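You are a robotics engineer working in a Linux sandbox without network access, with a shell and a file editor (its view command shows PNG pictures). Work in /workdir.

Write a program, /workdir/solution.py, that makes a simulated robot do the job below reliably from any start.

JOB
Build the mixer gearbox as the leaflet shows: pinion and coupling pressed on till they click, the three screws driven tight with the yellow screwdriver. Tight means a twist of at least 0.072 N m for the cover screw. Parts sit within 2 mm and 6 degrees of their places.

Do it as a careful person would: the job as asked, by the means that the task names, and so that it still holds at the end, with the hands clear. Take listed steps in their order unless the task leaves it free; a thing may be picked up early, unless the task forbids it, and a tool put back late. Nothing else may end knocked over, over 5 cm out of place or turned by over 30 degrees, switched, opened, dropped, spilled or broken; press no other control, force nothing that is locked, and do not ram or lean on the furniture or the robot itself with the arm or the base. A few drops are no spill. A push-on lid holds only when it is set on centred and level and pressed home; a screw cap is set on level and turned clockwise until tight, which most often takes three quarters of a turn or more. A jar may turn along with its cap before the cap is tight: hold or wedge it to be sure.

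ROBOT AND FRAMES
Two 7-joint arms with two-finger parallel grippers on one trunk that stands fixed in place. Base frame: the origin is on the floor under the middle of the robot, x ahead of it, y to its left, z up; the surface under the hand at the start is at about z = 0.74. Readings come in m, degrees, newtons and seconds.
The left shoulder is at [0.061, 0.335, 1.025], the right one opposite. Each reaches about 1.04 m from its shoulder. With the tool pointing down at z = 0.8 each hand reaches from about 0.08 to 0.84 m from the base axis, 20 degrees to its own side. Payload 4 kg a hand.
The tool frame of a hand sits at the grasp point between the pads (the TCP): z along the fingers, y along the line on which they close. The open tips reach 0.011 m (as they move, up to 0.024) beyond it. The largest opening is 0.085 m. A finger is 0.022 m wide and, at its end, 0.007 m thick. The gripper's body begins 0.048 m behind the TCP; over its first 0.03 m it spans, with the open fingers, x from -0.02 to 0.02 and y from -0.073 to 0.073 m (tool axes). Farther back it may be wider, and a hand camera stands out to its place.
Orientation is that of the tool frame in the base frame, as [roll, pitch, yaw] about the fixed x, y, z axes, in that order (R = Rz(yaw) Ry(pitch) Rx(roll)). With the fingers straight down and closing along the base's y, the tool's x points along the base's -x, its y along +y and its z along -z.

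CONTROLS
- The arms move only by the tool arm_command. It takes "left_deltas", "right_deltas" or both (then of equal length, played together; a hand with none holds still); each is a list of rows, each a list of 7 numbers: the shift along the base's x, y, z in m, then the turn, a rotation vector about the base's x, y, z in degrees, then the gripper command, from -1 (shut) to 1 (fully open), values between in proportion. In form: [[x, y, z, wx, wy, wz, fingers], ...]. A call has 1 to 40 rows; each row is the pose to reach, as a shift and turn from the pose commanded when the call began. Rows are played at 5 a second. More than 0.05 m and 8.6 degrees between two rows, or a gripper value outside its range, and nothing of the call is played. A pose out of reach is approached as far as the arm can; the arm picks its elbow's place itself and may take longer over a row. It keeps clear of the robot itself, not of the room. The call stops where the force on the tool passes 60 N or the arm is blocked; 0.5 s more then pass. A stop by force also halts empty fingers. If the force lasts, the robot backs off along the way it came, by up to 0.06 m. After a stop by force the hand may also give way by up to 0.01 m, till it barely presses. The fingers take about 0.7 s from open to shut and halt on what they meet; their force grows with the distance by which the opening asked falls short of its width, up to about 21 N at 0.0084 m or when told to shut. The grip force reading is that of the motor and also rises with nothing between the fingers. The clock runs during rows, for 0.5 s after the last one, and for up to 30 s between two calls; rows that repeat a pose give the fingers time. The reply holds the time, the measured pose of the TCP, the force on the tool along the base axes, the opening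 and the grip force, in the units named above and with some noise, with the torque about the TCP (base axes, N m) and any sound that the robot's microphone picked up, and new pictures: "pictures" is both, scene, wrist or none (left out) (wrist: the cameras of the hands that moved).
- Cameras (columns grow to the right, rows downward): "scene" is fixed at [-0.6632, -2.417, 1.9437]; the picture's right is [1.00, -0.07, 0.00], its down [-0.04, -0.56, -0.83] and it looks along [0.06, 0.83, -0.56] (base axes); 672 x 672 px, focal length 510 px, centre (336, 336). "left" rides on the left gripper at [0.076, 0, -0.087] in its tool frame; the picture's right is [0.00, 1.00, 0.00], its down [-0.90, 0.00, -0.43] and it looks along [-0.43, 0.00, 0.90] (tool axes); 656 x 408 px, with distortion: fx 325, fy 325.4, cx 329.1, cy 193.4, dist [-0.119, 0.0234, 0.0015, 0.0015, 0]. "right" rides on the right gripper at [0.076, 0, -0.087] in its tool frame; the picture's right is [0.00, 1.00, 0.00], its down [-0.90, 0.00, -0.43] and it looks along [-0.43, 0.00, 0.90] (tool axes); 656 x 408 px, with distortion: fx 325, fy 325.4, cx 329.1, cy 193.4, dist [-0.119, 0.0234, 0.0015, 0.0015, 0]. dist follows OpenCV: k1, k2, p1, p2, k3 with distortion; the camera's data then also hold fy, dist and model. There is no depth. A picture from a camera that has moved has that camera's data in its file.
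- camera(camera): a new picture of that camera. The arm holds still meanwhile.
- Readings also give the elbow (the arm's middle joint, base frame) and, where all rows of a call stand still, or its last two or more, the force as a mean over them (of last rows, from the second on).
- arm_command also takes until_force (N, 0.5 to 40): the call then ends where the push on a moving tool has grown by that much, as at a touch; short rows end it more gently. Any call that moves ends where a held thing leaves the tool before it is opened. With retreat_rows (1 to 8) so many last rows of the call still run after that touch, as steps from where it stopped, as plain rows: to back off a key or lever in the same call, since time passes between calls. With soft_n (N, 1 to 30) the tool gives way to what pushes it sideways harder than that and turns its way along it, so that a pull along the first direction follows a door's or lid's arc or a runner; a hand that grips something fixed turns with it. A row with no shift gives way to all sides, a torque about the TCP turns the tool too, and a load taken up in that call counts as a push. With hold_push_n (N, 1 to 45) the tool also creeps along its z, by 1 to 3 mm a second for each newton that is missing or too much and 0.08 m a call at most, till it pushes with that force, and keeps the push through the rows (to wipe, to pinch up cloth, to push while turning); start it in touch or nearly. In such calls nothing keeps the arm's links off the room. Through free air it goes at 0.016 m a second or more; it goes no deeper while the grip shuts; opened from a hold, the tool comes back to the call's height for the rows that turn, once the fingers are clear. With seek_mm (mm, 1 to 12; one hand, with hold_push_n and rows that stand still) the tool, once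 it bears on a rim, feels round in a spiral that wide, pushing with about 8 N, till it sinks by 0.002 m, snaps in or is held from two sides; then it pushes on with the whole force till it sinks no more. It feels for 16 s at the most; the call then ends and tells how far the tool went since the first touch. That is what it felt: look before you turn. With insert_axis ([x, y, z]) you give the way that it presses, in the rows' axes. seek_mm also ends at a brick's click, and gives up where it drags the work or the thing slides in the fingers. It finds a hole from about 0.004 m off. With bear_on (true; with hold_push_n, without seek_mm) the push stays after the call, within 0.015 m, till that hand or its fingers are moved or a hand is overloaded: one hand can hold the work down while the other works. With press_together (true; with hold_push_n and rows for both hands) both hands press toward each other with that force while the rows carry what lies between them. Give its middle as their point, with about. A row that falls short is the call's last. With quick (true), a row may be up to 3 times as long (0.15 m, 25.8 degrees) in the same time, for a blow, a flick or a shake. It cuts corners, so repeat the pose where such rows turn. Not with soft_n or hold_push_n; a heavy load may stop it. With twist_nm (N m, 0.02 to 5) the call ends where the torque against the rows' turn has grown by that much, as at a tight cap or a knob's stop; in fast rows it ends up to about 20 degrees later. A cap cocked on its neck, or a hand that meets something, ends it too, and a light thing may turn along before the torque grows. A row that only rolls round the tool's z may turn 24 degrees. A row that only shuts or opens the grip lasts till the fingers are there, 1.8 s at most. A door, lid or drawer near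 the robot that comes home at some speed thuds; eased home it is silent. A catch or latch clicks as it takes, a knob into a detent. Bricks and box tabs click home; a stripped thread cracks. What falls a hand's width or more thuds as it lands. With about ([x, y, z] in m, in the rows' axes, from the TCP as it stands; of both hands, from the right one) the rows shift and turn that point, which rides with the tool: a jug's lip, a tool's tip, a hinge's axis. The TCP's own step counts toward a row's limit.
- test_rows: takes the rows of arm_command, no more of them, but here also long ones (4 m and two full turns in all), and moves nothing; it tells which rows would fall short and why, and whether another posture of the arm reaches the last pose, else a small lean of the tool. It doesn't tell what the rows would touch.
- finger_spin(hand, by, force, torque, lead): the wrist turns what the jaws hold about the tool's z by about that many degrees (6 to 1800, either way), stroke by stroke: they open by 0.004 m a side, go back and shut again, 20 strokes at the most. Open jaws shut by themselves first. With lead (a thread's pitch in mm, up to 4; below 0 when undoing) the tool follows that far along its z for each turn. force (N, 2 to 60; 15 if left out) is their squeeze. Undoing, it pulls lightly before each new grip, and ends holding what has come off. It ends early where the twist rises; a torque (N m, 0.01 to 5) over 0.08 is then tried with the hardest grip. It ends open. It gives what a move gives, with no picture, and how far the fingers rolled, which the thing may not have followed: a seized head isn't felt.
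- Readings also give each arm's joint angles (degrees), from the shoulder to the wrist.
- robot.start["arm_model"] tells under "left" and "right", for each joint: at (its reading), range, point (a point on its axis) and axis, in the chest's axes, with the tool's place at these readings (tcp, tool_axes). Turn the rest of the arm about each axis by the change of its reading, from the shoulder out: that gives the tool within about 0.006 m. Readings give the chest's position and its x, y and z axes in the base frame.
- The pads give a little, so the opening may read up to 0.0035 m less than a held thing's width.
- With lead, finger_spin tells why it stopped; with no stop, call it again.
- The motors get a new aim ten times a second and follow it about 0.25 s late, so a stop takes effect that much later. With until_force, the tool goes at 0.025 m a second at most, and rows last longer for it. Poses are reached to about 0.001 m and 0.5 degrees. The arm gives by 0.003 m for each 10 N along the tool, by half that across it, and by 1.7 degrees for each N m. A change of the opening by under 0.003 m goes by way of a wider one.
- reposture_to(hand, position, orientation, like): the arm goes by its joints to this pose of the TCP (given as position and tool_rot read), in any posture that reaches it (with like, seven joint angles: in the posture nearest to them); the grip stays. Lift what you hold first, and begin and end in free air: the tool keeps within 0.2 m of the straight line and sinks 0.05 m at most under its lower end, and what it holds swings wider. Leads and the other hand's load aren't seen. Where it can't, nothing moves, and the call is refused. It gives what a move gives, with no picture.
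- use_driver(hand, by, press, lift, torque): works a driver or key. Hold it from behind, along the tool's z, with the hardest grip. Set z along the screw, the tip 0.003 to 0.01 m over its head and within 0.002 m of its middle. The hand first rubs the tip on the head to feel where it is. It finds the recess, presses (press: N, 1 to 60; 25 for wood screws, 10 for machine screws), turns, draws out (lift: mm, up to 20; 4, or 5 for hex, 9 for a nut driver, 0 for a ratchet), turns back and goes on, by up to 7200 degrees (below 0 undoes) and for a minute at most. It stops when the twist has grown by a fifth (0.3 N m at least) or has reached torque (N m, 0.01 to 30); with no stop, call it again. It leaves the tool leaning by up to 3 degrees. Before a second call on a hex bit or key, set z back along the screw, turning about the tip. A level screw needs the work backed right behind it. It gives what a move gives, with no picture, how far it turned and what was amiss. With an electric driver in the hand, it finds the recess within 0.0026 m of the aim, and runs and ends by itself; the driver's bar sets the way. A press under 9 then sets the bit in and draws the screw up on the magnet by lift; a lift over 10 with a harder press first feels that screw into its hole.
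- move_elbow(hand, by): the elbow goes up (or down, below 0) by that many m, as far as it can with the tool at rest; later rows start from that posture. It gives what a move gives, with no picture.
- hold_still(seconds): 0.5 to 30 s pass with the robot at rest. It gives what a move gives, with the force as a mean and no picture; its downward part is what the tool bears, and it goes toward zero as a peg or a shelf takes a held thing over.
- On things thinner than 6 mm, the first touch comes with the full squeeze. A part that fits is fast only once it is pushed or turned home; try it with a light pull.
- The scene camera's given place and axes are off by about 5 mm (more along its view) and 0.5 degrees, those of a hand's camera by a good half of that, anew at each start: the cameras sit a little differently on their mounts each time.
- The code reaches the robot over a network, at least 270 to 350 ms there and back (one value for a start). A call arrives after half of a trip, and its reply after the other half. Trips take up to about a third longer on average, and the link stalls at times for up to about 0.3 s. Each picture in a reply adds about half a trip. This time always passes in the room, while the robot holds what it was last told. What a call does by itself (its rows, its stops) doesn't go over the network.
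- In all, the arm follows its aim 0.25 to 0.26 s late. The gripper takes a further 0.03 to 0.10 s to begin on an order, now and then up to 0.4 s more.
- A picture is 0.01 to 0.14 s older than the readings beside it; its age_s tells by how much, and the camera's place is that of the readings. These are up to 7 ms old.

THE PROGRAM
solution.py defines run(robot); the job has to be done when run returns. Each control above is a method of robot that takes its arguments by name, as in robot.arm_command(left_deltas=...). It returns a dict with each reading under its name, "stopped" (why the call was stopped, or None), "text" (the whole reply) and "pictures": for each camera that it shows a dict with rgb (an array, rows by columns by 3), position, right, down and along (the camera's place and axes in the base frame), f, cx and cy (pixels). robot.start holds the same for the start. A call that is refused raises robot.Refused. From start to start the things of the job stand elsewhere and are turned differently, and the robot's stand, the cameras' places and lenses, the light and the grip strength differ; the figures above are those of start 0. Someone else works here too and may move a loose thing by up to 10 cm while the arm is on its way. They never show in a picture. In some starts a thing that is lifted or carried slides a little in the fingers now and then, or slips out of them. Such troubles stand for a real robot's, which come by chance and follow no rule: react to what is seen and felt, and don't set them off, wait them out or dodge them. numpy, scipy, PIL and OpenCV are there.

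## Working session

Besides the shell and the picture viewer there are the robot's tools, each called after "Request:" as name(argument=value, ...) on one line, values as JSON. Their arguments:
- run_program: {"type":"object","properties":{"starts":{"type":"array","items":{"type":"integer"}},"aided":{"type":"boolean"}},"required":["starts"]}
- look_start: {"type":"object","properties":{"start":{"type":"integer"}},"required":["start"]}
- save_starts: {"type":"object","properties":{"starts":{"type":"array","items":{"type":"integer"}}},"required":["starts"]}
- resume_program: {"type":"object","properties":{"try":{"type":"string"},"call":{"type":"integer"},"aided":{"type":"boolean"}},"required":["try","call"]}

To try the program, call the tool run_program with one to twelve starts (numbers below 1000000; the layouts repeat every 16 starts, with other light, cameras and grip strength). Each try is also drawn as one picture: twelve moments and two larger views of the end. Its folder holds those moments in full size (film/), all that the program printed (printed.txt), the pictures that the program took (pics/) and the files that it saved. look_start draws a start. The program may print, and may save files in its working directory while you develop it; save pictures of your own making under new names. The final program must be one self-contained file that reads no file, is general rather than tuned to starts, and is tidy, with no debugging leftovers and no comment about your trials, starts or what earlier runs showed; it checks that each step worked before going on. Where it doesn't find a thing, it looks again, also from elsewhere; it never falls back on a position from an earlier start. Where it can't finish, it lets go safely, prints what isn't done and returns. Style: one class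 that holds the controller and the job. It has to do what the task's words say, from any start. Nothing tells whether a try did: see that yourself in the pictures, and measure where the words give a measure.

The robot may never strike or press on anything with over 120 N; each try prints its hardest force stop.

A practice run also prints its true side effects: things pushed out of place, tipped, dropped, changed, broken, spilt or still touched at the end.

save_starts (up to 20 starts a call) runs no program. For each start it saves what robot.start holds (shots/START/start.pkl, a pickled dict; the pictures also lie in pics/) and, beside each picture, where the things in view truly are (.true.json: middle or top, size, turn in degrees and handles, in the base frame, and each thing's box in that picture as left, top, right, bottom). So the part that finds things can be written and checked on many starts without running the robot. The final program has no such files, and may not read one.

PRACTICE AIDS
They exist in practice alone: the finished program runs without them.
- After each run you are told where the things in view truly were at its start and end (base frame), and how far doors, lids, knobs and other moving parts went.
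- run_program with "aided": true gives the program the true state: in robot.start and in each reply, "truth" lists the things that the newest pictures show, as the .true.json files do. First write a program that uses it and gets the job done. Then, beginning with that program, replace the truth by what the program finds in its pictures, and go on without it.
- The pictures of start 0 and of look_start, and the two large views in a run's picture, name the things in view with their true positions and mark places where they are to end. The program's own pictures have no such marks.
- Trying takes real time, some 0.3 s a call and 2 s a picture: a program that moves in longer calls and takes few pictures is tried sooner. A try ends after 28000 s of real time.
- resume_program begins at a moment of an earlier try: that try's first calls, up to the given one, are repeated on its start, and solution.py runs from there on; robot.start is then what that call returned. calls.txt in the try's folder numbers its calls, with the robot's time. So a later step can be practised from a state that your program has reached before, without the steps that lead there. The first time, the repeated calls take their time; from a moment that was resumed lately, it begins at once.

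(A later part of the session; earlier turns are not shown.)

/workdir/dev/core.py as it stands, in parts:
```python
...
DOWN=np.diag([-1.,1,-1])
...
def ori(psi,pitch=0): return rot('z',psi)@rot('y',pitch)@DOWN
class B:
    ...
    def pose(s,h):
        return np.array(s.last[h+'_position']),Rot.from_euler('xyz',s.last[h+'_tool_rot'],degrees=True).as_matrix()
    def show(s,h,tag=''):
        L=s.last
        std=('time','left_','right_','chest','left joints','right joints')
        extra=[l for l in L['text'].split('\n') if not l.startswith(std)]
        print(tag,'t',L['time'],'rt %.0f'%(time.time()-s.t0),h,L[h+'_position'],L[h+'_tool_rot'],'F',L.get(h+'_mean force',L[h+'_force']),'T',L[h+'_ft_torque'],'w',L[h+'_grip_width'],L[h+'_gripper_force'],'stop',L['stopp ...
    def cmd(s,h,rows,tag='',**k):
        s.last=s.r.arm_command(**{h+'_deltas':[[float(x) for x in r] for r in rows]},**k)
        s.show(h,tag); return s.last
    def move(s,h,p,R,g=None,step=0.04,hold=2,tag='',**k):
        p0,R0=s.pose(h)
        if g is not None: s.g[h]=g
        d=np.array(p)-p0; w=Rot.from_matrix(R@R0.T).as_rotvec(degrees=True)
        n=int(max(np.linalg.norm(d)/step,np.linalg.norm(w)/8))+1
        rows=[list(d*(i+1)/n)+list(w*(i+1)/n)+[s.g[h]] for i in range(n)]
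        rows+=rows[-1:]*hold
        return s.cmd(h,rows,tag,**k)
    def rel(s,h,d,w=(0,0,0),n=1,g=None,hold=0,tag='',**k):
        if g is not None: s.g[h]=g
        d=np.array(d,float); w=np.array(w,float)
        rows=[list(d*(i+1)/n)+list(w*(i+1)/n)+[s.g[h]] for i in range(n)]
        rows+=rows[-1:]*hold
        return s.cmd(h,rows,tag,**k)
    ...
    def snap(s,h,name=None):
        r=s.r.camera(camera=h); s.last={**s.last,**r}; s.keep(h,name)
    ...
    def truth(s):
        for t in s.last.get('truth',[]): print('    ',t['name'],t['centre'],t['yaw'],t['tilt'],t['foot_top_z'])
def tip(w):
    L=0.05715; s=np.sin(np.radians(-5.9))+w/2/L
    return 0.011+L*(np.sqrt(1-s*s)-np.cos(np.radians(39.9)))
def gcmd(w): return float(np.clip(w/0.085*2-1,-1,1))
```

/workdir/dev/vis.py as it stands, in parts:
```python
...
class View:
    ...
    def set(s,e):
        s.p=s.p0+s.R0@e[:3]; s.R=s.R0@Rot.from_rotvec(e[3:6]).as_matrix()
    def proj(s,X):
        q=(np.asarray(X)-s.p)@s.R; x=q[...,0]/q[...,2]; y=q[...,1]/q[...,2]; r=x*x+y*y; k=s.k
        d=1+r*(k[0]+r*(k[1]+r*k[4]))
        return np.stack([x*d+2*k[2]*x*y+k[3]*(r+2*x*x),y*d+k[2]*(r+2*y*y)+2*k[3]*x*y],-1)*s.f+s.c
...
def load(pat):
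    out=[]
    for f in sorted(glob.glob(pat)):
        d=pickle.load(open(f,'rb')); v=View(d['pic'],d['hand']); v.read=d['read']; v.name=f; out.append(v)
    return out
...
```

View /tmp/a.png

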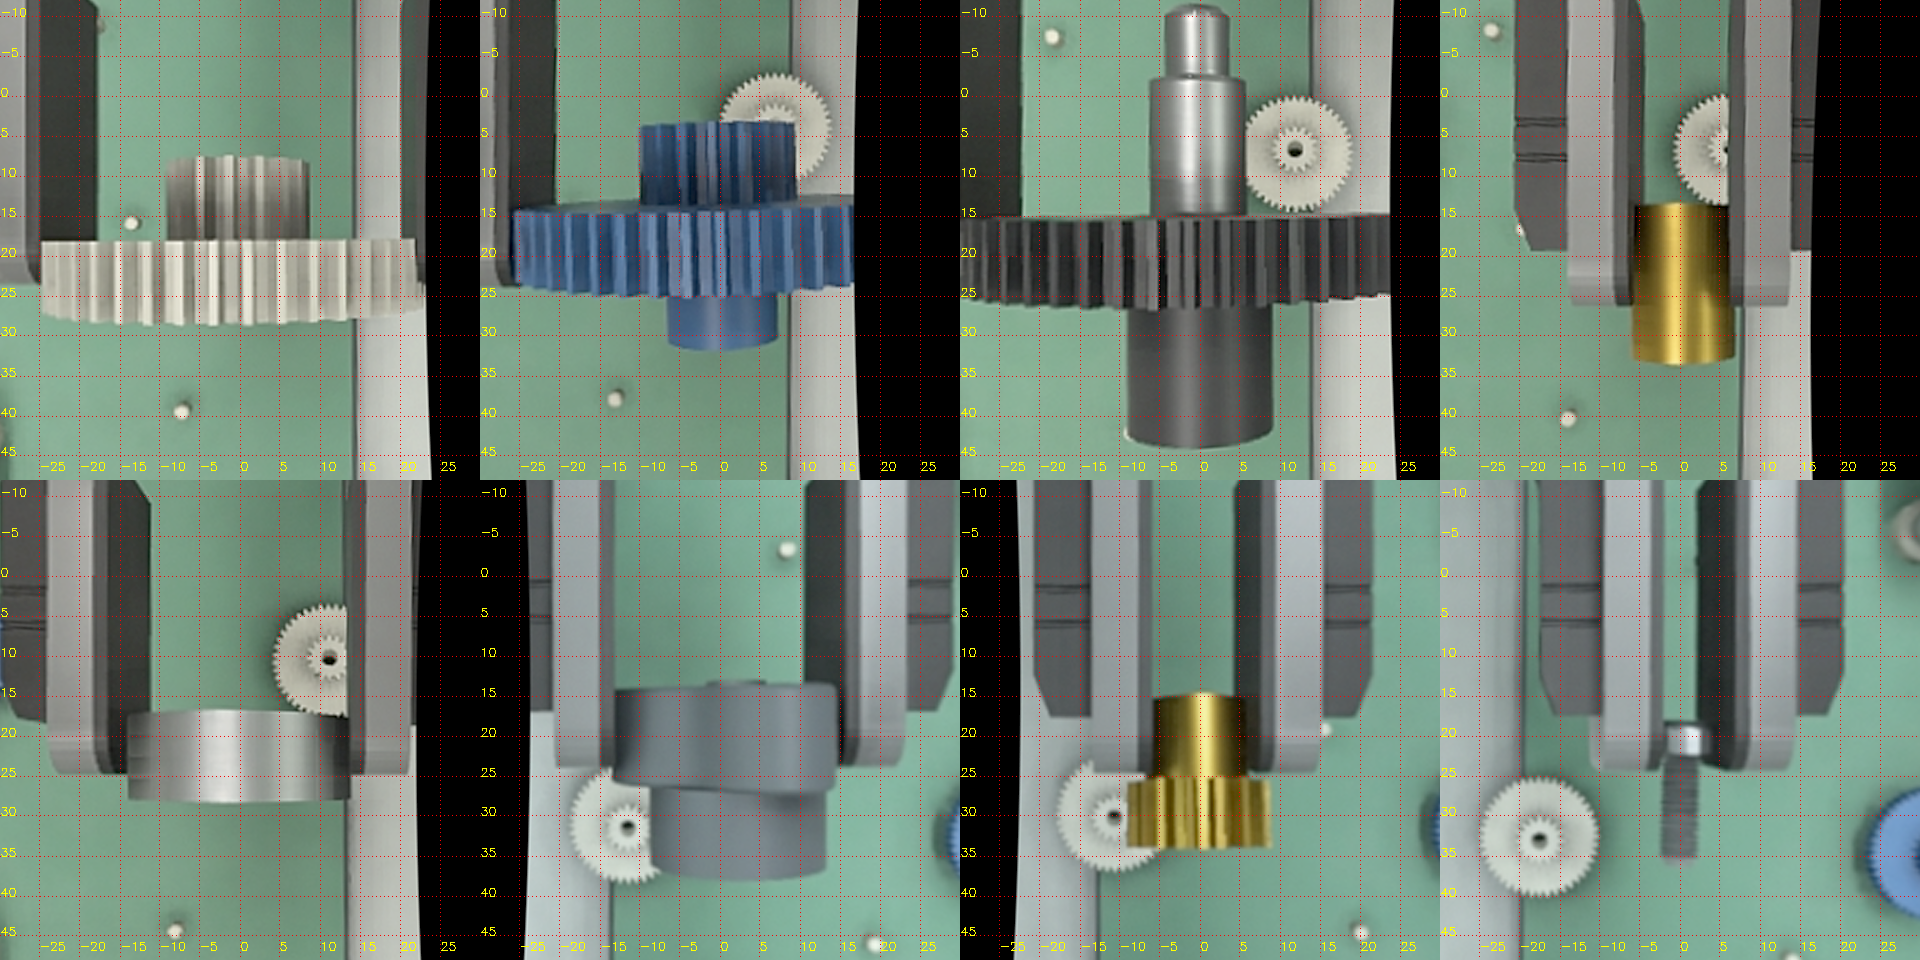

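```bash
cd /workdir
python3 - <<'EOF'
s=open('/workdir/dev/core.py').read()
s=s.replace("L['stopped'],extra,flush=True)","(L['stopped'] or '')[:60],[e[:200] for e in extra if not e.startswith(('hardest','stops so','stopped in'))],*(('q',L[h+'_joint angles'],'el',L[h+'_elbow']) if s.joints else ()),flush=True)")
s=s.replace("s.n=0;","s.n=0; s.joints=False; s.c={h:s.pose(h) for h in('left','right')};")
s=s.replace("        s.show(h,tag); return s.last","""        r=np.array(rows[-1],float); p,R=s.c[h]
        s.c[h]=(p+r[:3],Rot.from_rotvec(r[3:6],degrees=True).as_matrix()@R)
        if s.last['stopped'] or 'out of reach' in s.last['text'] or 'hold_push_n' in k or 'soft_n' in k or 'about' in k: s.c[h]=s.pose(h)
        s.show(h,tag); return s.last
    def fine(s,h,p,R,tol=0.0002,n=3,**k):
        for i in range(n):
            p0,R0=s.pose(h); d=np.array(p)-p0; w=Rot.from_matrix(R@R0.T).as_rotvec(degrees=True)
            if np.linalg.norm(d)<tol and np.linalg.norm(w)<0.25: break
            s.rel(h,d,w,hold=2,tag='fine',**k)""")
s=s.replace("        p0,R0=s.pose(h)\n        if g is","        p0,R0=s.c[h]\n        if g is")
open('/workdir/dev/core.py','w').write(s)
EOF
cat > solution.py <<'EOF'
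import sys; sys.path.insert(0,'/workdir/dev')
from core import *
def run(robot):
    b=B(robot); b.joints=True
    b.move('left',[0.35,0.45,1.1],DOWN)
    h='right'
    for p,R in [([0.59,-0.1,0.95],ori(-90)),([0.45,-0.3,0.9],ori(0))]:
        b.move(h,p,R,hold=0,tag='MOVE')
        for i in range(3): b.rel(h,[0,0,0],tag='hold')
        b.fine(h,p,R)
        b.rel(h,[0.0005,0,0],hold=1,tag='+x.5'); b.rel(h,[0,0.0005,0],hold=1,tag='+y.5'); b.rel(h,[0,0,-0.02],n=4,hold=1,tag='-z20'); b.rel(h,[0,0,0],tag='hold')
    for p,R in [([0.3,0.1,0.9],ori(0)),([0.7,-0.3,0.9],ori(0)),([0.45,-0.6,0.9],ori(0)),([0.45,-0.3,0.9],ori(0)),([0.45,-0.3,0.9],ori(-150)),([0.45,-0.3,0.9],ori(-290)),([0.45,-0.3,0.9],ori(-150)),([0.45,-0.3,0.9],ori(0)),
       ([0.45,-0.05,1.0],ori(-90)),([0.45,-0.05,1.0],ori(-90,25)),([0.45,-0.05,1.0],ori(-90,45)),([0.45,-0.05,1.0],ori(-90,60)),([0.45,-0.05,1.0],ori(-90,0))]:
        b.move(h,p,R,tag='M')
    b.last=robot.move_elbow(hand=h,by=-0.1); b.show(h,'elbow down')
    b.move(h,[0.5,-0.05,1.0],ori(-90),tag='M')
    b.move(h,[0.45,-0.2,1.0],ori(-90),tag='M')
    b.last=robot.move_elbow(hand=h,by=0.3); b.show(h,'elbow up')
    b.move(h,[0.45,-0.05,1.0],ori(-90),tag='M')
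EOF
```

```text
(no output)
```

Request:
run_program(starts=[13])

```text
start 13: the program ran to its end; ended at 95 s after 41 calls; force stops 0; side effects: none; picture: runs/006_start13/film.png
truly, at the start (base frame, m): white gear middle [0.41, 0.094, 0.763], turned 37.0 degrees; blue gear middle [0.555, 0.097, 0.767], turned -95.0 degrees; black gear middle [0.49, 0.235, 0.78], turned 20.0 degrees; long bush middle [0.554, 0.226, 0.763], turned -113.0 degrees; short bush middle [0.643, 0.226, 0.759], turned 170.0 degrees; ball bearing middle [0.405, -0.08, 0.759], turned 117.0 degrees; gearbox cover middle [0.619, -0.345, 0.772], turned -84.0 degrees; brass pinion middle [0.716, -0.01, 0.763], turned -41.0 degrees; cover screw middle [0.696, -0.178, 0.763], turned -41.0 degrees; cover screw middle [0.686, -0.035, 0.763], turned 57.0 degrees; cover screw middle [0.502, -0.393, 0.763], turned 146.0 degrees; drive coupling middle [0.409, -0.203, 0.764], turned 40.0 degrees; gear case middle [0.59, -0.1, 0.802], turned -90.0 degrees; cross screwdriver middle [0.46, -0.365, 0.769], turned -90.0 degrees; green work board middle [0.565, -0.1, 0.752], turned -90.0 degrees; leaflet middle [0.858, -0.157, 0.873], turned -87.0 degrees
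truly, at the end (base frame, m): white gear middle [0.41, 0.094, 0.763], turned 37.0 degrees; blue gear middle [0.555, 0.097, 0.767], turned -95.0 degrees; black gear middle [0.49, 0.235, 0.78], turned 20.0 degrees; long bush middle [0.554, 0.226, 0.763], turned -113.0 degrees; short bush middle [0.643, 0.226, 0.759], turned 170.0 degrees; ball bearing middle [0.405, -0.08, 0.759], turned 117.0 degrees; gearbox cover middle [0.619, -0.345, 0.772], turned -84.0 degrees; brass pinion middle [0.716, -0.01, 0.763], turned -41.0 degrees; cover screw middle [0.696, -0.178, 0.763], turned -41.0 degrees; cover screw middle [0.686, -0.035, 0.763], turned 57.0 degrees; cover screw middle [0.502, -0.393, 0.763], turned 146.0 degrees; drive coupling middle [0.409, -0.203, 0.764], turned 40.0 degrees; gear case middle [0.59, -0.1, 0.802], turned -90.0 degrees; green work board middle [0.565, -0.1, 0.752], turned -90.0 degrees; cross screwdriver middle [0.46, -0.365, 0.769], turned -90.0 degrees
, 29.9] F [-0.04, -0.21, -0.15] T [0.05, -0.01, 0.0] w 0.085 0.0 stop  [] q [-16.7, 24.5, -28.2, 108.8, 14.7, 50.2, 11.1] el [0.2238, -0.3849, 1.4066]
M t 70.9 rt 32 right [0.4497, -0.3008, 0.9001] [179.8, 0.1, 179.9] F [-0.03, 0.12, 0.16] T [-0.01, 0.0, 0.02] w 0.085 0.1 stop  [] q [-39.9, 40.2, -69.1, 108.3, 42.7, 62.5, 133.6] el [0.2581, -0.5082, 1.3473]
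M t 74.6 rt 33 right [0.4501, -0.0478, 1.0004] [-179.8, 0.2, 89.9] F [-0.32, -0.04, -0.09] T [0.04, -0.01, 0.03] w 0.085 0.1 stop  [] q [10.4, 31.9, -42.6, 80.5, 21.6, 76.2, 36.0] el [0.2784, -0.2947, 1.3844]
M t 76.7 rt 34 right [0.4503, -0.05, 1.0003] [180.0, -25.0, 90.0] F [-0.14, 0.39, 0.12] T [0.01, -0.03, -0.01] w 0.085 0.0 stop  [] q [-17.2, 29.8, -57.3, 96.4, 5.1, 52.0, 54.3] el [0.2533, -0.3993, 1.3897]
M t 78.5 rt 35 right [0.4505, -0.0503, 1.0004] [-179.9, -45.0, 90.1] F [0.06, 0.16, -0.02] T [-0.01, 0.0, -0.01] w 0.085 0.1 stop  [] q [-35.7, 40.9, -71.0, 106.5, -4.3, 37.4, 70.5] el [0.2733, -0.4941, 1.3491]
M t 80.2 rt 36 right [0.4499, -0.0499, 1.0007] [-179.5, -59.9, 89.8] F [0.21, 0.17, -0.13] T [0.01, 0.0, 0.02] w 0.085 0.1 stop  [] q [-43.0, 55.8, -78.1, 111.9, -6.0, 29.0, 80.0] el [0.3026, -0.5722, 1.266]
M t 83.1 rt 37 right [0.4503, -0.0513, 1.0005] [-180.0, 0.1, 90.0] F [0.23, -0.33, 0.34] T [0.02, 0.01, 0.0] w 0.085 0.2 stop  [] q [10.0, 31.4, -42.4, 81.2, 21.3, 75.6, 36.5] el [0.2731, -0.2985, 1.385]
elbow down t 85.6 rt 38 right [0.4503, -0.0514, 1.0] [-180.0, 0.0, 90.0] F [0.4, -0.9, 0.0] T [-0.04, 0.0, 0.0] w 0.085 0.0 stop  [] q [-3.0, 52.1, -86.4, 80.7, 52.0, 93.0, 12.4] el [0.3855, -0.3595, 1.2912]
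M t 87.3 rt 39 right [0.5018, -0.049, 1.0005] [-180.0, 0.1, 90.0] F [0.7, -0.2, 0.13] T [0.03, 0.0, -0.01] w 0.085 0.1 stop  [] q [-0.4, 55.2, -84.2, 70.8, 55.3, 96.4, 19.5] el [0.4023, -0.3428, 1.2722]
M t 89.4 rt 40 right [0.4511, -0.2009, 1.0008] [-180.0, 0.1, 90.0] F [-0.63, -0.76, 0.06] T [0.0, 0.0, 0.01] w 0.085 0.1 stop  [] q [-28.2, 50.9, -95.5, 93.7, 50.7, 92.0, 21.8] el [0.3375, -0.4964, 1.2967]
elbow up t 92.4 rt 41 right [0.4508, -0.2008, 1.0005] [-180.0, 0.1, 90.0] F [0.8, -0.1, 1.2] T [-0.01, 0.02, -0.01] w 0.085 0.0 stop  ['right hand out of reach, approached as far as the arm can: row 1'] q [-8.6, 20.6, -36.9, 94.4, 13.2, 69.3, 58.8] el [0.2012, -0.3573, 1.4197]
M t 94.5 rt 42 right [0.4504, -0.049, 1.002] [-180.0, 0.1, 90.0] F [-0.29, 0.51, 0.12] T [-0.03, -0.01, 0.02] w 0.085 0.0 stop  [] q [13.7, 29.9, -35.9, 80.8, 17.7, 75.0, 39.4] el [0.2635, -0.2837, 1.3905]
```

```bash
cd /workdir; cat runs/006_start13/printed.txt | sed -e 's/ F \[.*stop//' -e 's/rt [0-9]* //'
```

```text
 t 4.3 left [0.3499, 0.4497, 1.1003] [-180.0, 0.0, 180.0]  [] q [-91.9, 26.2, -100.7, 94.9, 25.7, 90.3, 170.2] el [0.0379, 0.512, 1.4048]
MOVE t 7.6 right [0.5901, -0.0997, 0.9491] [179.9, 0.2, 89.9]  [] q [13.8, 42.5, -20.2, 64.2, 14.2, 75.5, 57.3] el [0.3349, -0.2686, 1.3356]
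hold t 8.7 right [0.5897, -0.0999, 0.95] [179.8, 0.2, 90.2]  [] q [13.7, 42.4, -20.3, 64.4, 14.2, 75.3, 57.5] el [0.3368, -0.2661, 1.3382]
hold t 9.7 right [0.5897, -0.0999, 0.9499] [179.8, 0.2, 90.2]  [] q [13.7, 42.4, -20.3, 64.4, 14.2, 75.3, 57.5] el [0.3368, -0.2661, 1.3382]
hold t 10.8 right [0.5897, -0.0999, 0.9499] [179.8, 0.2, 90.2]  [] q [13.7, 42.4, -20.3, 64.4, 14.2, 75.3, 57.5] el [0.3368, -0.2661, 1.3382]
fine t 12.3 right [0.5908, -0.1, 0.95] [-179.7, -0.3, 89.7]  [] q [13.4, 42.8, -20.4, 63.8, 13.7, 75.8, 57.6] el [0.3382, -0.2719, 1.3377]
fine t 13.8 right [0.5908, -0.1008, 0.9503] [179.7, 0.1, 90.2]  [] q [13.6, 42.4, -20.3, 64.3, 14.2, 75.4, 57.7] el [0.3358, -0.2677, 1.3375]
fine t 15.2 right [0.5894, -0.0999, 0.9496] [-179.7, 0.2, 90.2]  [] q [13.7, 42.7, -20.3, 63.9, 14.1, 76.0, 57.7] el [0.3386, -0.2697, 1.3348]
+x.5 t 16.5 right [0.5895, -0.0999, 0.9497] [-179.7, 0.2, 90.2]  [] q [13.7, 42.7, -20.3, 63.9, 14.1, 76.0, 57.7] el [0.3381, -0.2685, 1.3364]
+y.5 t 17.8 right [0.5885, -0.1001, 0.9498] [-179.8, 0.2, 90.2]  [] q [13.7, 42.6, -20.3, 64.1, 14.0, 75.8, 57.6] el [0.335, -0.2696, 1.3357]
-z20 t 19.6 right [0.5885, -0.0985, 0.9299] [-179.7, 0.2, 90.1]  [] q [13.8, 43.5, -20.1, 66.1, 14.4, 73.0, 57.1] el [0.3409, -0.2663, 1.3315]
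hold t 20.7 right [0.5886, -0.0985, 0.9303] [-179.7, 0.2, 90.2]  [] q [13.8, 43.5, -20.1, 66.1, 14.4, 73.0, 57.1] el [0.3409, -0.2663, 1.3315]
MOVE t 24.0 right [0.4521, -0.3003, 0.9] [179.8, 0.1, -179.9]  [] q [-29.5, 29.8, -47.6, 108.2, 26.9, 53.6, 149.5] el [0.2353, -0.4403, 1.391]
hold t 25.1 right [0.4522, -0.3001, 0.8996] [179.9, 0.0, 179.9]  [] q [-29.3, 29.9, -47.5, 108.1, 26.9, 53.8, 149.2] el [0.2349, -0.4355, 1.3902]
hold t 26.1 right [0.4522, -0.3001, 0.8996] [179.9, 0.0, 179.9]  [] q [-29.3, 29.9, -47.5, 108.1, 26.9, 53.8, 149.2] el [0.2349, -0.4355, 1.3902]
hold t 27.2 right [0.4522, -0.3001, 0.8996] [179.9, 0.0, 179.9]  [] q [-29.3, 29.9, -47.5, 108.1, 26.9, 53.8, 149.2] el [0.2349, -0.4355, 1.3902]
fine t 28.7 right [0.4492, -0.3013, 0.9006] [179.9, 0.0, 179.9]  [] q [-29.7, 29.5, -47.7, 108.5, 26.7, 53.7, 149.4] el [0.2343, -0.4373, 1.3922]
fine t 30.1 right [0.4494, -0.2994, 0.9001] [-179.9, -0.1, -179.8]  [] q [-29.1, 29.6, -47.5, 108.4, 27.0, 53.9, 149.0] el [0.2355, -0.438, 1.3937]
fine t 31.6 right [0.4505, -0.2994, 0.9] [-179.9, -0.1, -179.8]  [] q [-29.0, 29.7, -47.5, 108.3, 27.0, 54.0, 149.0] el [0.2339, -0.4332, 1.394]
+x.5 t 32.9 right [0.4503, -0.2981, 0.9] [-179.8, -0.1, -179.8]  [] q [-28.9, 29.7, -47.5, 108.3, 27.0, 54.0, 148.9] el [0.2353, -0.4342, 1.3924]
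+y.5 t 34.2 right [0.4503, -0.2981, 0.9] [-179.9, -0.1, -179.8]  [] q [-28.9, 29.7, -47.5, 108.3, 27.0, 54.0, 148.9] el [0.2353, -0.4342, 1.3924]
-z20 t 36.0 right [0.45, -0.2987, 0.8797] [-179.8, -0.1, -179.8]  [] q [-27.6, 31.5, -45.9, 110.0, 29.1, 50.9, 147.0] el [0.249, -0.4397, 1.3861]
hold t 37.1 right [0.4501, -0.2987, 0.8799] [-179.8, -0.1, -179.8]  [] q [-27.6, 31.5, -45.9, 110.0, 29.1, 50.9, 147.0] el [0.249, -0.4397, 1.3861]
M t 40.6 right [0.3009, 0.0984, 0.8972] [180.0, 0.0, -179.9]  [] q [35.4, 40.0, -42.4, 89.2, 29.3, 62.3, 95.1] el [0.2831, -0.1829, 1.3518]
M t 44.8 right [0.6998, -0.2994, 0.9016] [179.9, 0.0, -179.9]  [] q [-11.2, 58.0, -40.9, 49.2, 34.0, 82.0, 161.3] el [0.4051, -0.4056, 1.2504]
M t 48.1 right [0.4499, -0.6005, 0.8999] [179.9, 0.0, -179.9]  [] q [-72.0, 50.6, -69.5, 92.0, 49.1, 73.0, 173.8] el [0.1516, -0.6398, 1.2971]
M t 51.0 right [0.4501, -0.2999, 0.8999] [-180.0, 0.0, -179.9]  [] q [-39.6, 40.2, -68.8, 108.1, 42.7, 62.6, 133.6] el [0.2603, -0.5083, 1.3512]
M t 56.1 right [0.4502, -0.2986, 0.8997] [-180.0, -0.1, 30.0]  [] q [-16.9, 24.6, -28.8, 108.8, 15.1, 50.3, 10.5] el [0.2217, -0.3872, 1.408]
M t 61.0 right [0.4501, -0.2994, 0.8994] [179.9, 0.0, -110.1]  [] q [8.7, 21.5, 5.9, 109.7, -3.0, 48.9, -111.3] el [0.2149, -0.3138, 1.4156]
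M t 65.8 right [0.4502, -0.3002, 0.8996] [-179.9, 0.0, 29.9]  [] q [-16.7, 24.5, -28.2, 108.8, 14.7, 50.2, 11.1] el [0.2238, -0.3849, 1.4066]
M t 70.9 right [0.4497, -0.3008, 0.9001] [179.8, 0.1, 179.9]  [] q [-39.9, 40.2, -69.1, 108.3, 42.7, 62.5, 133.6] el [0.2581, -0.5082, 1.3473]
M t 74.6 right [0.4501, -0.0478, 1.0004] [-179.8, 0.2, 89.9]  [] q [10.4, 31.9, -42.6, 80.5, 21.6, 76.2, 36.0] el [0.2784, -0.2947, 1.3844]
M t 76.7 right [0.4503, -0.05, 1.0003] [180.0, -25.0, 90.0]  [] q [-17.2, 29.8, -57.3, 96.4, 5.1, 52.0, 54.3] el [0.2533, -0.3993, 1.3897]
M t 78.5 right [0.4505, -0.0503, 1.0004] [-179.9, -45.0, 90.1]  [] q [-35.7, 40.9, -71.0, 106.5, -4.3, 37.4, 70.5] el [0.2733, -0.4941, 1.3491]
M t 80.2 right [0.4499, -0.0499, 1.0007] [-179.5, -59.9, 89.8]  [] q [-43.0, 55.8, -78.1, 111.9, -6.0, 29.0, 80.0] el [0.3026, -0.5722, 1.266]
M t 83.1 right [0.4503, -0.0513, 1.0005] [-180.0, 0.1, 90.0]  [] q [10.0, 31.4, -42.4, 81.2, 21.3, 75.6, 36.5] el [0.2731, -0.2985, 1.385]
elbow down t 85.6 right [0.4503, -0.0514, 1.0] [-180.0, 0.0, 90.0]  [] q [-3.0, 52.1, -86.4, 80.7, 52.0, 93.0, 12.4] el [0.3855, -0.3595, 1.2912]
M t 87.3 right [0.5018, -0.049, 1.0005] [-180.0, 0.1, 90.0]  [] q [-0.4, 55.2, -84.2, 70.8, 55.3, 96.4, 19.5] el [0.4023, -0.3428, 1.2722]
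M t 89.4 right [0.4511, -0.2009, 1.0008] [-180.0, 0.1, 90.0]  [] q [-28.2, 50.9, -95.5, 93.7, 50.7, 92.0, 21.8] el [0.3375, -0.4964, 1.2967]
elbow up t 92.4 right [0.4508, -0.2008, 1.0005] [-180.0, 0.1, 90.0]  ['right hand out of reach, approached as far as the arm can: row 1'] q [-8.6, 20.6, -36.9, 94.4, 13.2, 69.3, 58.8] el [0.2012, -0.3573, 1.4197]
M t 94.5 right [0.4504, -0.049, 1.002] [-180.0, 0.1, 90.0]  [] q [13.7, 29.9, -35.9, 80.8, 17.7, 75.0, 39.4] el [0.2635, -0.2837, 1.3905]
```

```bash
cd /workdir; cat >> dev/vis.py <<'EOF'
def grid(v,o,a,b,ra,rb,res,step=10,gamma=0.8):
    aa=np.arange(ra[0],ra[1],res); bb=np.arange(rb[0],rb[1],res)
    P=np.array(o)+(bb[:,None,None]*np.array(b)+aa[None,:,None]*np.array(a))/1000
    uv=v.proj(P).astype(np.float32); im=cv2.remap(v.rgb,uv[...,0],uv[...,1],cv2.INTER_CUBIC)
    im=(255*(im/255.)**gamma).astype(np.uint8)
    for z in range(int(np.ceil(rb[0]/step)*step),int(rb[1]),step):
        i=int(round((z-rb[0])/res)); im[i,::5]=(255,0,0); cv2.putText(im,str(z),(0,i),0,0.4,(255,255,0))
    for y in range(int(np.ceil(ra[0]/step)*step),int(ra[1]),step):
        j=int(round((y-ra[0])/res)); im[::5,j]=(255,0,0); cv2.putText(im,str(y),(j,im.shape[0]-4),0,0.4,(255,255,0))
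    return im
EOF
cat > /tmp/t.py <<'EOF'
import sys; sys.path.insert(0,'/workdir/dev')
from vis import *
E=pickle.load(open('/workdir/runs/004_start13/E.pkl','rb'))
V=load('/workdir/runs/004_start13/v_*.pkl')
for v in V: v.set(E[v.hand])
a=grid(V[2],[.59,-.1,.8],[0,1,0],[0,0,-1],(-100,100),(-60,10),0.2)
b=grid(V[1],[.59,-.1,.806],[0,1,0],[1,0,0],(-100,100),(-55,55),0.2)
c=grid(V[2],[.545,-.1,.8],[0,1,0],[0,0,-1],(-100,100),(-20,50),0.2)
R=Rot.from_euler('z',-84,degrees=True).as_matrix()
d=grid(V[1],[.619,-.345,.769],R[:,0],-R[:,1],(-100,100),(-55,55),0.2)
cv2.imwrite('/tmp/a.png',np.hstack([np.vstack([a,b]),np.vstack([c,d])])[...,::-1])
EOF
python3 /tmp/t.py
```

```text
(no output)
```

View /tmp/a.png

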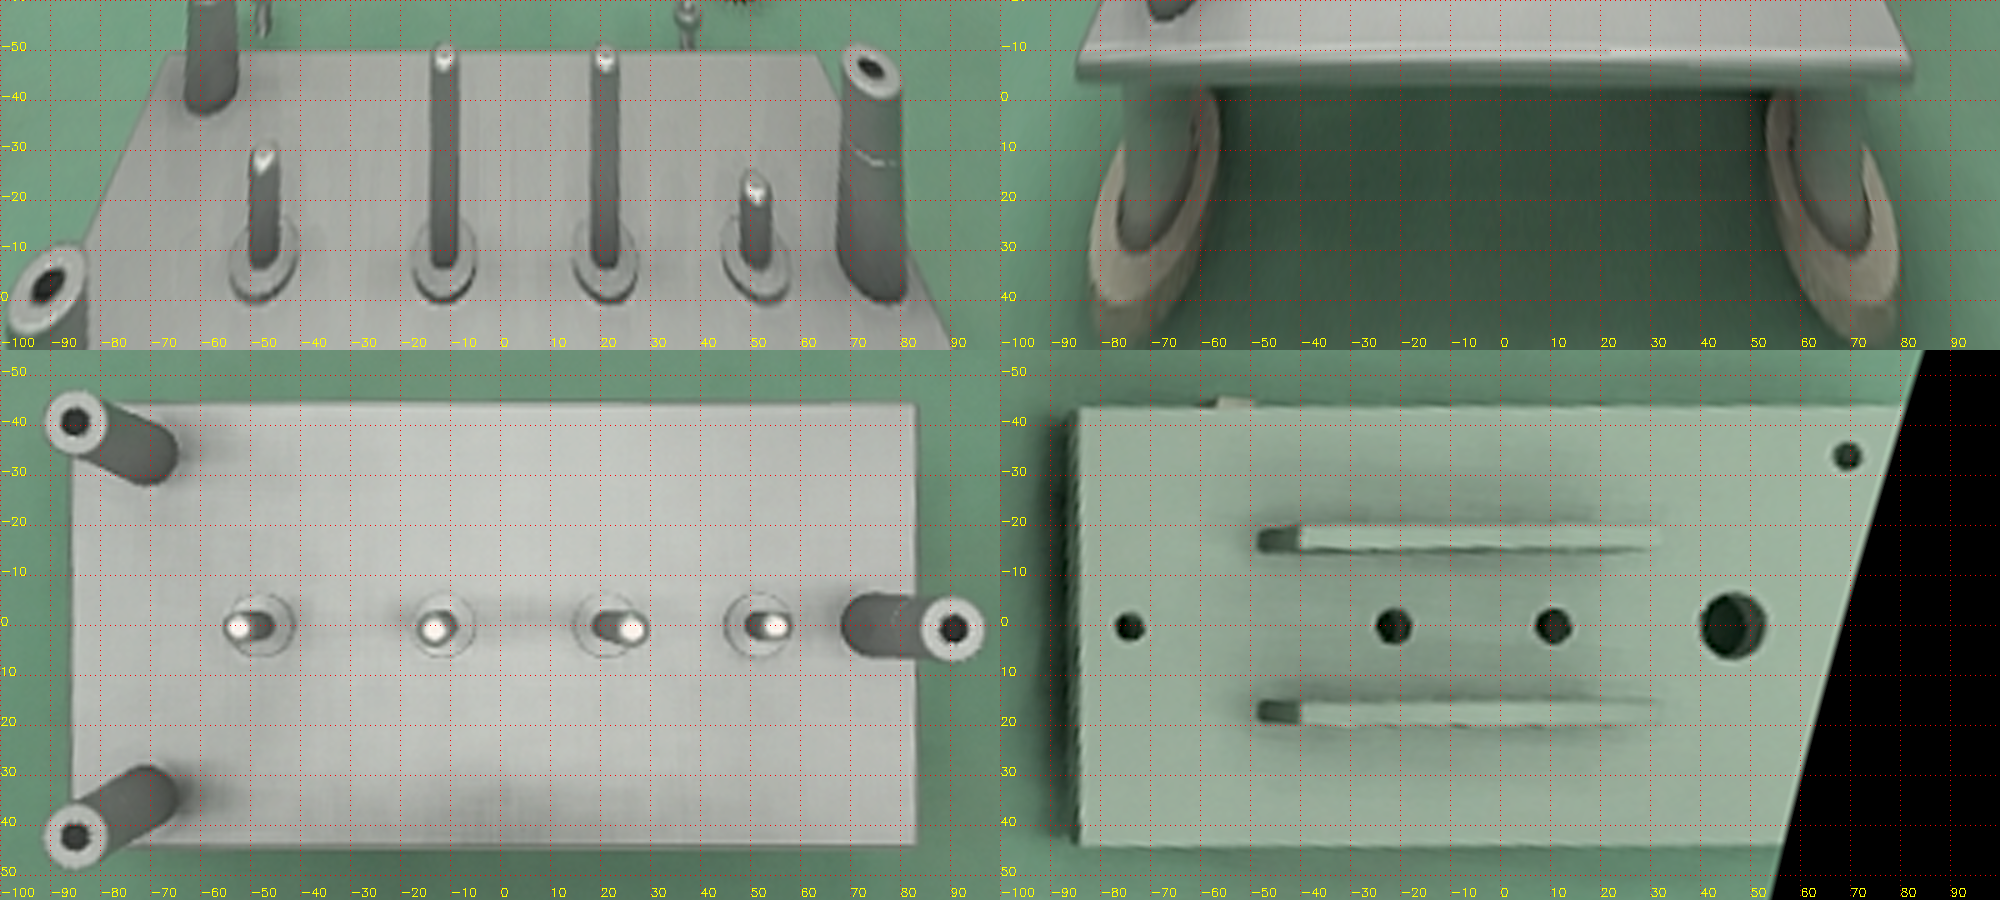

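```bash
cd /workdir
cat > dev/exp1.py <<'EOF'
from core import *
C=np.array([0.59,-0.1,0])
def tr(b,name):
    b.snap(b.h,name); 
    for t in b.last['truth']:
        if name in t['name']: print('    TRUTH',t['name'],np.round(np.array(t['centre'])-C,4),t['yaw'],t['tilt'],t['foot_top_z'])
def pick(b,h,p,dia,ztip,psi,pitch=0,zb=0.754):
    b.h=h
    R=ori(psi,pitch); w=min(dia+0.012,0.085)
    P=np.array([p[0],p[1],ztip])-R[:,2]*tip(dia)
    p0,R0=b.c[h]
    b.move(h,[P[0],P[1],max(p0[2],0.92)],R,g=gcmd(w),hold=0)
    b.move(h,P,R,step=0.02)
    b.rel(h,[0,0,0],g=-1,hold=2,tag='close')
    p1,R1=b.pose(h); off=R1.T@(np.array([p[0],p[1],zb])-p1); off[1]=0
    Rrel=R1.T@R
    print('off',off)
    b.rel(h,[0,0,0.92-P[2]],n=5)
    return off
def put(b,h,name,off,xy,ztop,psi,push,pitch=0,seek=3,dia=0.02):
    R=ori(psi,pitch); P=C+[xy[0],xy[1],ztop+0.002]-R@off
    b.move(h,[P[0],P[1],0.92],R,hold=0)
    b.move(h,P,R,step=0.02)
    p,R1=b.pose(h); print('   err',(p+R1@off-C-[xy[0],xy[1],ztop])*1000)
    b.rel(h,[0,0,0],hold=4,hold_push_n=push,seek_mm=seek,insert_axis=[0,0,-1],tag='seek')
    p,R1=b.pose(h); print('   at',(p+R1@off-C-[xy[0],xy[1],0])*1000)
    tr(b,name)
def free(b,h,dia,name):
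    b.rel(h,[0,0,0],g=gcmd(min(0.085,dia+0.008)),hold=1,tag='open')
    b.rel(h,[0,0,0.93-b.pose(h)[0][2]],n=5); tr(b,name)
EOF
cat > solution.py <<'EOF'
import sys; sys.path.insert(0,'/workdir/dev')
from exp1 import *
def run(robot):
    b=B(robot)
    b.move('left',[0.35,0.45,1.1],DOWN)
    off=pick(b,'right',[0.716,-0.01],0.012,0.7635,0,-10)
    # turn the hand about the vertical so that the jaws close across the case
    R=ori(-90,-10); print(off)
    put(b,'right','pinion',off,[0,0.051],0.823,-90,25,-10)
    free(b,'right',0.012,'pinion')
    b.move('right',[0.4,-0.4,1.05],ori(-45))
    h='left'
    off=pick(b,h,[0.41,0.094],0.043,0.756,90); put(b,h,'white',off,[0,0.021],0.850,90,8); free(b,h,0.043,'white')
    off=pick(b,h,[0.555,0.097],0.047,0.762,90); put(b,h,'blue',off,[0,-0.011],0.850,90,8); free(b,h,0.047,'blue')
    off=pick(b,h,[0.49,0.235],0.053,0.771,90); put(b,h,'black',off,[0,-0.047],0.829,90,8); free(b,h,0.053,'black')
    off=pick(b,h,[0.554,0.226],0.012,0.760,90); put(b,h,'long',off,[0,0.021],0.850,90,8); free(b,h,0.012,'long')
    off=pick(b,h,[0.643,0.226],0.012,0.756,90); put(b,h,'short',off,[0,-0.011],0.850,90,8); free(b,h,0.012,'short')
    off=pick(b,h,[0.405,-0.08],0.028,0.756,90); put(b,h,'bearing',off,[0,-0.047],0.861,90,8); free(b,h,0.028,'bearing')
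EOF
```

```text
(no output)
```

Request:
run_program(starts=[13], aided=true)

```text
start 13: the program ran to its end; ended at 195 s after 79 calls; force stops 0; side effects: none; picture: runs/007_start13/film.png
truly, at the start (base frame, m): white gear middle [0.41, 0.094, 0.763], turned 37.0 degrees; blue gear middle [0.555, 0.097, 0.767], turned -95.0 degrees; black gear middle [0.49, 0.235, 0.78], turned 20.0 degrees; long bush middle [0.554, 0.226, 0.763], turned -113.0 degrees; short bush middle [0.643, 0.226, 0.759], turned 170.0 degrees; ball bearing middle [0.405, -0.08, 0.759], turned 117.0 degrees; gearbox cover middle [0.619, -0.345, 0.772], turned -84.0 degrees; brass pinion middle [0.716, -0.01, 0.763], turned -41.0 degrees; cover screw middle [0.696, -0.178, 0.763], turned -41.0 degrees; cover screw middle [0.686, -0.035, 0.763], turned 57.0 degrees; cover screw middle [0.502, -0.393, 0.763], turned 146.0 degrees; drive coupling middle [0.409, -0.203, 0.764], turned 40.0 degrees; gear case middle [0.59, -0.1, 0.802], turned -90.0 degrees; cross screwdriver middle [0.46, -0.365, 0.769], turned -90.0 degrees; green work board middle [0.565, -0.1, 0.752], turned -90.0 degrees; leaflet middle [0.858, -0.157, 0.873], turned -87.0 degrees
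truly, at the end (base frame, m): white gear middle [0.59, -0.078, 0.819], turned 39.0 degrees; blue gear middle [0.59, -0.11, 0.823], turned -95.0 degrees; black gear middle [0.59, -0.146, 0.836], turned 16.0 degrees; long bush middle [0.59, -0.078, 0.837], turned -113.0 degrees; ball bearing middle [0.59, -0.145, 0.841], turned 112.0 degrees; gearbox cover middle [0.619, -0.345, 0.772], turned -84.0 degrees; brass pinion middle [0.59, -0.048, 0.819], turned -130.0 degrees; cover screw middle [0.696, -0.178, 0.763], turned -41.0 degrees; cover screw middle [0.686, -0.035, 0.763], turned 57.0 degrees; cover screw middle [0.502, -0.393, 0.763], turned 146.0 degrees; drive coupling middle [0.409, -0.203, 0.764], turned 40.0 degrees; gear case middle [0.59, -0.1, 0.802], turned -90.0 degrees; green work board middle [0.565, -0.1, 0.752], turned -90.0 degrees; leaflet middle [0.858, -0.157, 0.873], turned -87.0 degrees; cross screwdriver middle [0.46, -0.365, 0.769], turned -90.0 degrees
0] w 0.0001 15.7 stop  []
 t 146.2 rt 119 left [0.5902, -0.1113, 0.8764] [179.9, 0.1, -90.0] F [0.3, -0.44, -0.5] T [-0.01, 0.05, 0.01] w 0.0001 15.4 stop  []
   err [ 1.53927127e-01 -1.50000014e+00  8.04122923e-05]
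seek t 163.9 rt 154 left [0.593, -0.1123, 0.8737] [179.9, 0.2, -89.9] F [-1.78, 2.24, 7.77] T [0.07, 0.12, 0.0] w 0.0001 16.2 stop  ['the left tool went since the first touch: [0.0025, -0.0004, -0.0001]']
   at [  2.95594117  -2.45400044 847.29802623]
open t 166.4 rt 159 left [0.5928, -0.1121, 0.8736] [179.8, 0.2, -90.0] F [-0.14, 0.1, 0.39] T [-0.05, 0.02, 0.0] w 0.0198 0.0 stop  []
 t 168.4 rt 160 left [0.5933, -0.1133, 0.9241] [-180.0, 0.0, -89.9] F [0.1, 0.7, 1.0] T [-0.01, 0.01, 0.03] w 0.0198 0.1 stop  []
 t 171.0 rt 162 left [0.4036, -0.0791, 0.9263] [-179.8, -0.1, -89.9] F [0.2, 0.0, 0.4] T [-0.01, -0.01, 0.01] w 0.04 0.0 stop  []
 t 173.9 rt 164 left [0.4066, -0.0809, 0.776] [-179.7, 0.0, -89.9] F [-0.74, 1.63, 4.89] T [0.02, -0.11, 0.04] w 0.0404 0.6 stop  []
close t 175.9 rt 167 left [0.4096, -0.0812, 0.7774] [-179.6, -0.1, -89.8] F [3.08, 0.84, 5.69] T [0.1, -0.17, 0.0] w 0.0281 21.7 stop  []
off [-0.00125689  0.          0.02336519]
 t 177.8 rt 169 left [0.4053, -0.0816, 0.9147] [-179.9, -0.4, -89.9] F [0.2, -0.7, -0.6] T [0.0, 0.04, 0.02] w 0.0281 21.7 stop  []
 t 180.6 rt 171 left [0.5895, -0.1446, 0.9106] [-179.7, -0.4, -90.0] F [-0.1, 0.4, 0.6] T [-0.03, 0.0, 0.02] w 0.0281 21.7 stop  []
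 t 182.3 rt 172 left [0.591, -0.1489, 0.879] [179.9, -0.2, -90.0] F [0.25, -0.43, -0.65] T [-0.03, -0.02, 0.0] w 0.0281 21.3 stop  []
   err [ 0.95922008 -0.72467874 -5.36939683]
seek t 190.0 rt 184 left [0.5893, -0.1468, 0.8598] [-179.5, -0.1, -90.0] F [-0.52, 0.87, 5.72] T [0.01, 0.02, 0.01] w 0.0274 22.4 stop stopped in row 5 (left hand): it sank and bears again, or is ['the left tool went since the first touch: [-0.0014, 0.0022, -0.016]']
   at [-4.96102863e-01  1.41610823e+00  8.36433544e+02]
    TRUTH ball bearing [-0.001 -0.046  0.843] 113.0 5 [0.836, 0.849]
open t 192.0 rt 187 left [0.5893, -0.1468, 0.8597] [-179.5, -0.2, -90.0] F [-0.15, -0.29, 0.15] T [0.03, 0.0, 0.02] w 0.0361 0.1 stop  []
 t 194.6 rt 188 left [0.587, -0.1449, 0.9242] [-179.2, -0.4, -90.0] F [0.1, 1.0, 0.2] T [0.01, -0.01, -0.03] w 0.0361 0.1 stop  ['left hand out of reach, approached as far as the arm can: row 5 (row 5: joint 4 at its end (1 is at the shoulder); short by 0.008 m and 0.0 degrees)']
    TRUTH ball bearing [ 0.    -0.045  0.841] 112.0 0 [0.836, 0.846]
```

```bash
cd /workdir; grep -v '^ t' runs/007_start13/printed.txt | cut -c1-520
```

```text
close t 12.7 rt 6 right [0.7098, -0.0078, 0.7871] [179.9, 10.0, -180.0] F [-0.44, -0.2, 1.02] T [0.03, 0.02, 0.05] w 0.0129 21.5 stop  []
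off [-0.00035805  0.          0.03366986]
[-0.00035805  0.          0.03366986]
   err [-0.15465372  1.0001782   1.90428642]
seek t 23.6 rt 17 right [0.5899, -0.0408, 0.8407] [180.0, 11.1, 89.9] F [-1.15, -0.78, 7.52] T [0.04, 0.05, 0.01] w 0.013 21.8 stop stopped in row 5 (right hand): it sank and bears again, or i ['the right tool went since the first touch: [-0.0002, 0.0006, -0.0032]', 'heard: snap']
   at [-1.11926778e-01  1.36646675e+00  8.07728942e+02]
    TRUTH brass pinion [0.    0.052 0.819] -130.0 0 [0.81, 0.828]
open t 25.6 rt 20 right [0.5898, -0.0408, 0.8406] [180.0, 11.1, 89.9] F [-0.14, -0.12, 0.28] T [0.03, 0.0, 0.01] w 0.0203 0.2 stop  []
    TRUTH brass pinion [0.    0.052 0.819] -130.0 0 [0.81, 0.828]
close t 41.5 rt 29 left [0.4095, 0.0924, 0.7795] [-179.9, -0.1, -90.0] F [0.01, -0.23, 0.39] T [0.04, 0.01, 0.0] w 0.043 21.7 stop  []
off [-0.0016445  0.         0.025498 ]
   err [ 0.54450239 -0.30000139  2.69920501]
seek t 55.4 rt 42 left [0.5897, -0.0795, 0.835] [-179.6, -0.3, -90.0] F [0.08, -0.03, 3.88] T [0.01, 0.0, 0.01] w 0.043 21.7 stop stopped in row 5 (left hand): it sank and bears again, or is ['the left tool went since the first touch: [-0.0014, 0.002, -0.0403]']
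   at [-1.21991808e-01  1.01097753e+00  8.09494358e+02]
    TRUTH white gear [0.    0.022 0.819] 39.0 0 [0.81, 0.828]
open t 57.4 rt 45 left [0.5897, -0.0796, 0.835] [-179.6, -0.3, -90.0] F [0.0, 0.04, 0.11] T [-0.01, -0.03, -0.03] w 0.0516 0.0 stop  []
    TRUTH white gear [0.    0.022 0.819] 39.0 0 [0.81, 0.827]
close t 67.1 rt 52 left [0.5552, 0.0979, 0.7864] [-179.9, -0.1, -90.1] F [-0.23, -1.06, 1.95] T [-0.06, 0.05, 0.03] w 0.0471 21.6 stop  []
off [0.0008438  0.         0.03240113]
   err [-2.24492219 -0.3438951   2.39892297]
seek t 79.5 rt 64 left [0.5899, -0.1094, 0.8424] [179.8, -0.4, -90.0] F [-0.06, -0.23, 3.52] T [0.01, 0.0, -0.01] w 0.0471 22.1 stop stopped in row 5 (left hand): it sank and bears again, or is ['the left tool went since the first touch: [0.0021, 0.0014, -0.04]']
   at [-2.13101038e-01  5.30023559e-01  8.10005751e+02]
    TRUTH blue gear [ 0.    -0.01   0.823] -95.0 0 [0.81, 0.837]
open t 81.5 rt 67 left [0.5899, -0.1095, 0.8424] [179.8, -0.4, -90.0] F [-0.23, 0.11, -0.06] T [-0.03, 0.02, -0.05] w 0.0552 0.2 stop  []
    TRUTH blue gear [ 0.    -0.01   0.823] -95.0 0 [0.81, 0.836]
close t 91.5 rt 73 left [0.4899, 0.2366, 0.793] [-179.9, 0.0, -90.1] F [-0.12, 0.1, 0.16] T [0.0, 0.02, -0.02] w 0.0526 21.6 stop  []
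off [0.00159982 0.         0.03900012]
   err [2.0651569  3.33199523 1.60279101]
seek t 104.8 rt 87 left [0.5898, -0.1433, 0.8484] [-179.7, -0.2, -89.6] F [0.04, -0.33, 4.58] T [0.0, 0.07, 0.0] w 0.0516 20.3 stop stopped in row 5 (left hand): it sank and bears again, or is ['the left tool went since the first touch: [-0.0025, -0.0007, -0.0205]']
   at [1.63173410e-02 1.96552066e+00 8.09406237e+02]
    TRUTH black gear [ 0.    -0.045  0.836] 17.0 0 [0.81, 0.862]
open t 106.9 rt 90 left [0.5898, -0.1434, 0.8483] [-179.7, -0.2, -89.6] F [-0.07, 0.08, 0.07] T [-0.03, 0.03, 0.02] w 0.0607 0.1 stop  []
    TRUTH black gear [ 0.    -0.046  0.836] 17.0 0 [0.81, 0.861]
close t 118.1 rt 96 left [0.5539, 0.2234, 0.7841] [-179.8, 0.0, -90.1] F [-0.19, 0.0, 0.14] T [-0.02, 0.0, 0.01] w 0.0122 21.6 stop  []
off [-0.00260017  0.          0.03010015]
   err [ 0.50506913 -0.01002849  2.18261458]
seek t 127.9 rt 106 left [0.59, -0.081, 0.8574] [179.9, 0.1, -90.0] F [-0.95, 0.64, 2.49] T [0.01, 0.03, 0.01] w 0.0122 21.1 stop stopped in row 5 (left hand): it sank and bears again, or is ['the left tool went since the first touch: [0.0, -0.0001, -0.0216]']
   at [-5.25346453e-02  6.52701178e-01  8.27304480e+02]
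    TRUTH long bush [0.    0.022 0.837] -113.0 0 [0.827, 0.846]
open t 130.3 rt 110 left [0.5899, -0.081, 0.8574] [179.9, 0.1, -90.0] F [0.11, 0.06, 0.04] T [-0.02, 0.02, 0.04] w 0.0201 0.1 stop  []
    TRUTH long bush [0.    0.022 0.837] -113.0 0 [0.827, 0.846]
close t 139.8 rt 115 left [0.643, 0.2272, 0.7804] [179.9, 0.1, -90.0] F [-0.17, -0.02, 0.12] T [0.0, 0.01, 0.03] w 0.0001 15.1 stop  []
off [0.00124607 0.         0.02639783]
   err [ 1.53927127e-01 -1.50000014e+00  8.04122923e-05]
seek t 163.9 rt 154 left [0.593, -0.1123, 0.8737] [179.9, 0.2, -89.9] F [-1.78, 2.24, 7.77] T [0.07, 0.12, 0.0] w 0.0001 16.2 stop  ['the left tool went since the first touch: [0.0025, -0.0004, -0.0001]']
   at [  2.95594117  -2.45400044 847.29802623]
open t 166.4 rt 159 left [0.5928, -0.1121, 0.8736] [179.8, 0.2, -90.0] F [-0.14, 0.1, 0.39] T [-0.05, 0.02, 0.0] w 0.0198 0.0 stop  []
close t 175.9 rt 167 left [0.4096, -0.0812, 0.7774] [-179.6, -0.1, -89.8] F [3.08, 0.84, 5.69] T [0.1, -0.17, 0.0] w 0.0281 21.7 stop  []
off [-0.00125689  0.          0.02336519]
   err [ 0.95922008 -0.72467874 -5.36939683]
seek t 190.0 rt 184 left [0.5893, -0.1468, 0.8598] [-179.5, -0.1, -90.0] F [-0.52, 0.87, 5.72] T [0.01, 0.02, 0.01] w 0.0274 22.4 stop stopped in row 5 (left hand): it sank and bears again, or is ['the left tool went since the first touch: [-0.0014, 0.0022, -0.016]']
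   at [-4.96102863e-01  1.41610823e+00  8.36433544e+02]
    TRUTH ball bearing [-0.001 -0.046  0.843] 113.0 5 [0.836, 0.849]
open t 192.0 rt 187 left [0.5893, -0.1468, 0.8597] [-179.5, -0.2, -90.0] F [-0.15, -0.29, 0.15] T [0.03, 0.0, 0.02] w 0.0361 0.1 stop  []
    TRUTH ball bearing [ 0.    -0.045  0.841] 112.0 0 [0.836, 0.846]
```

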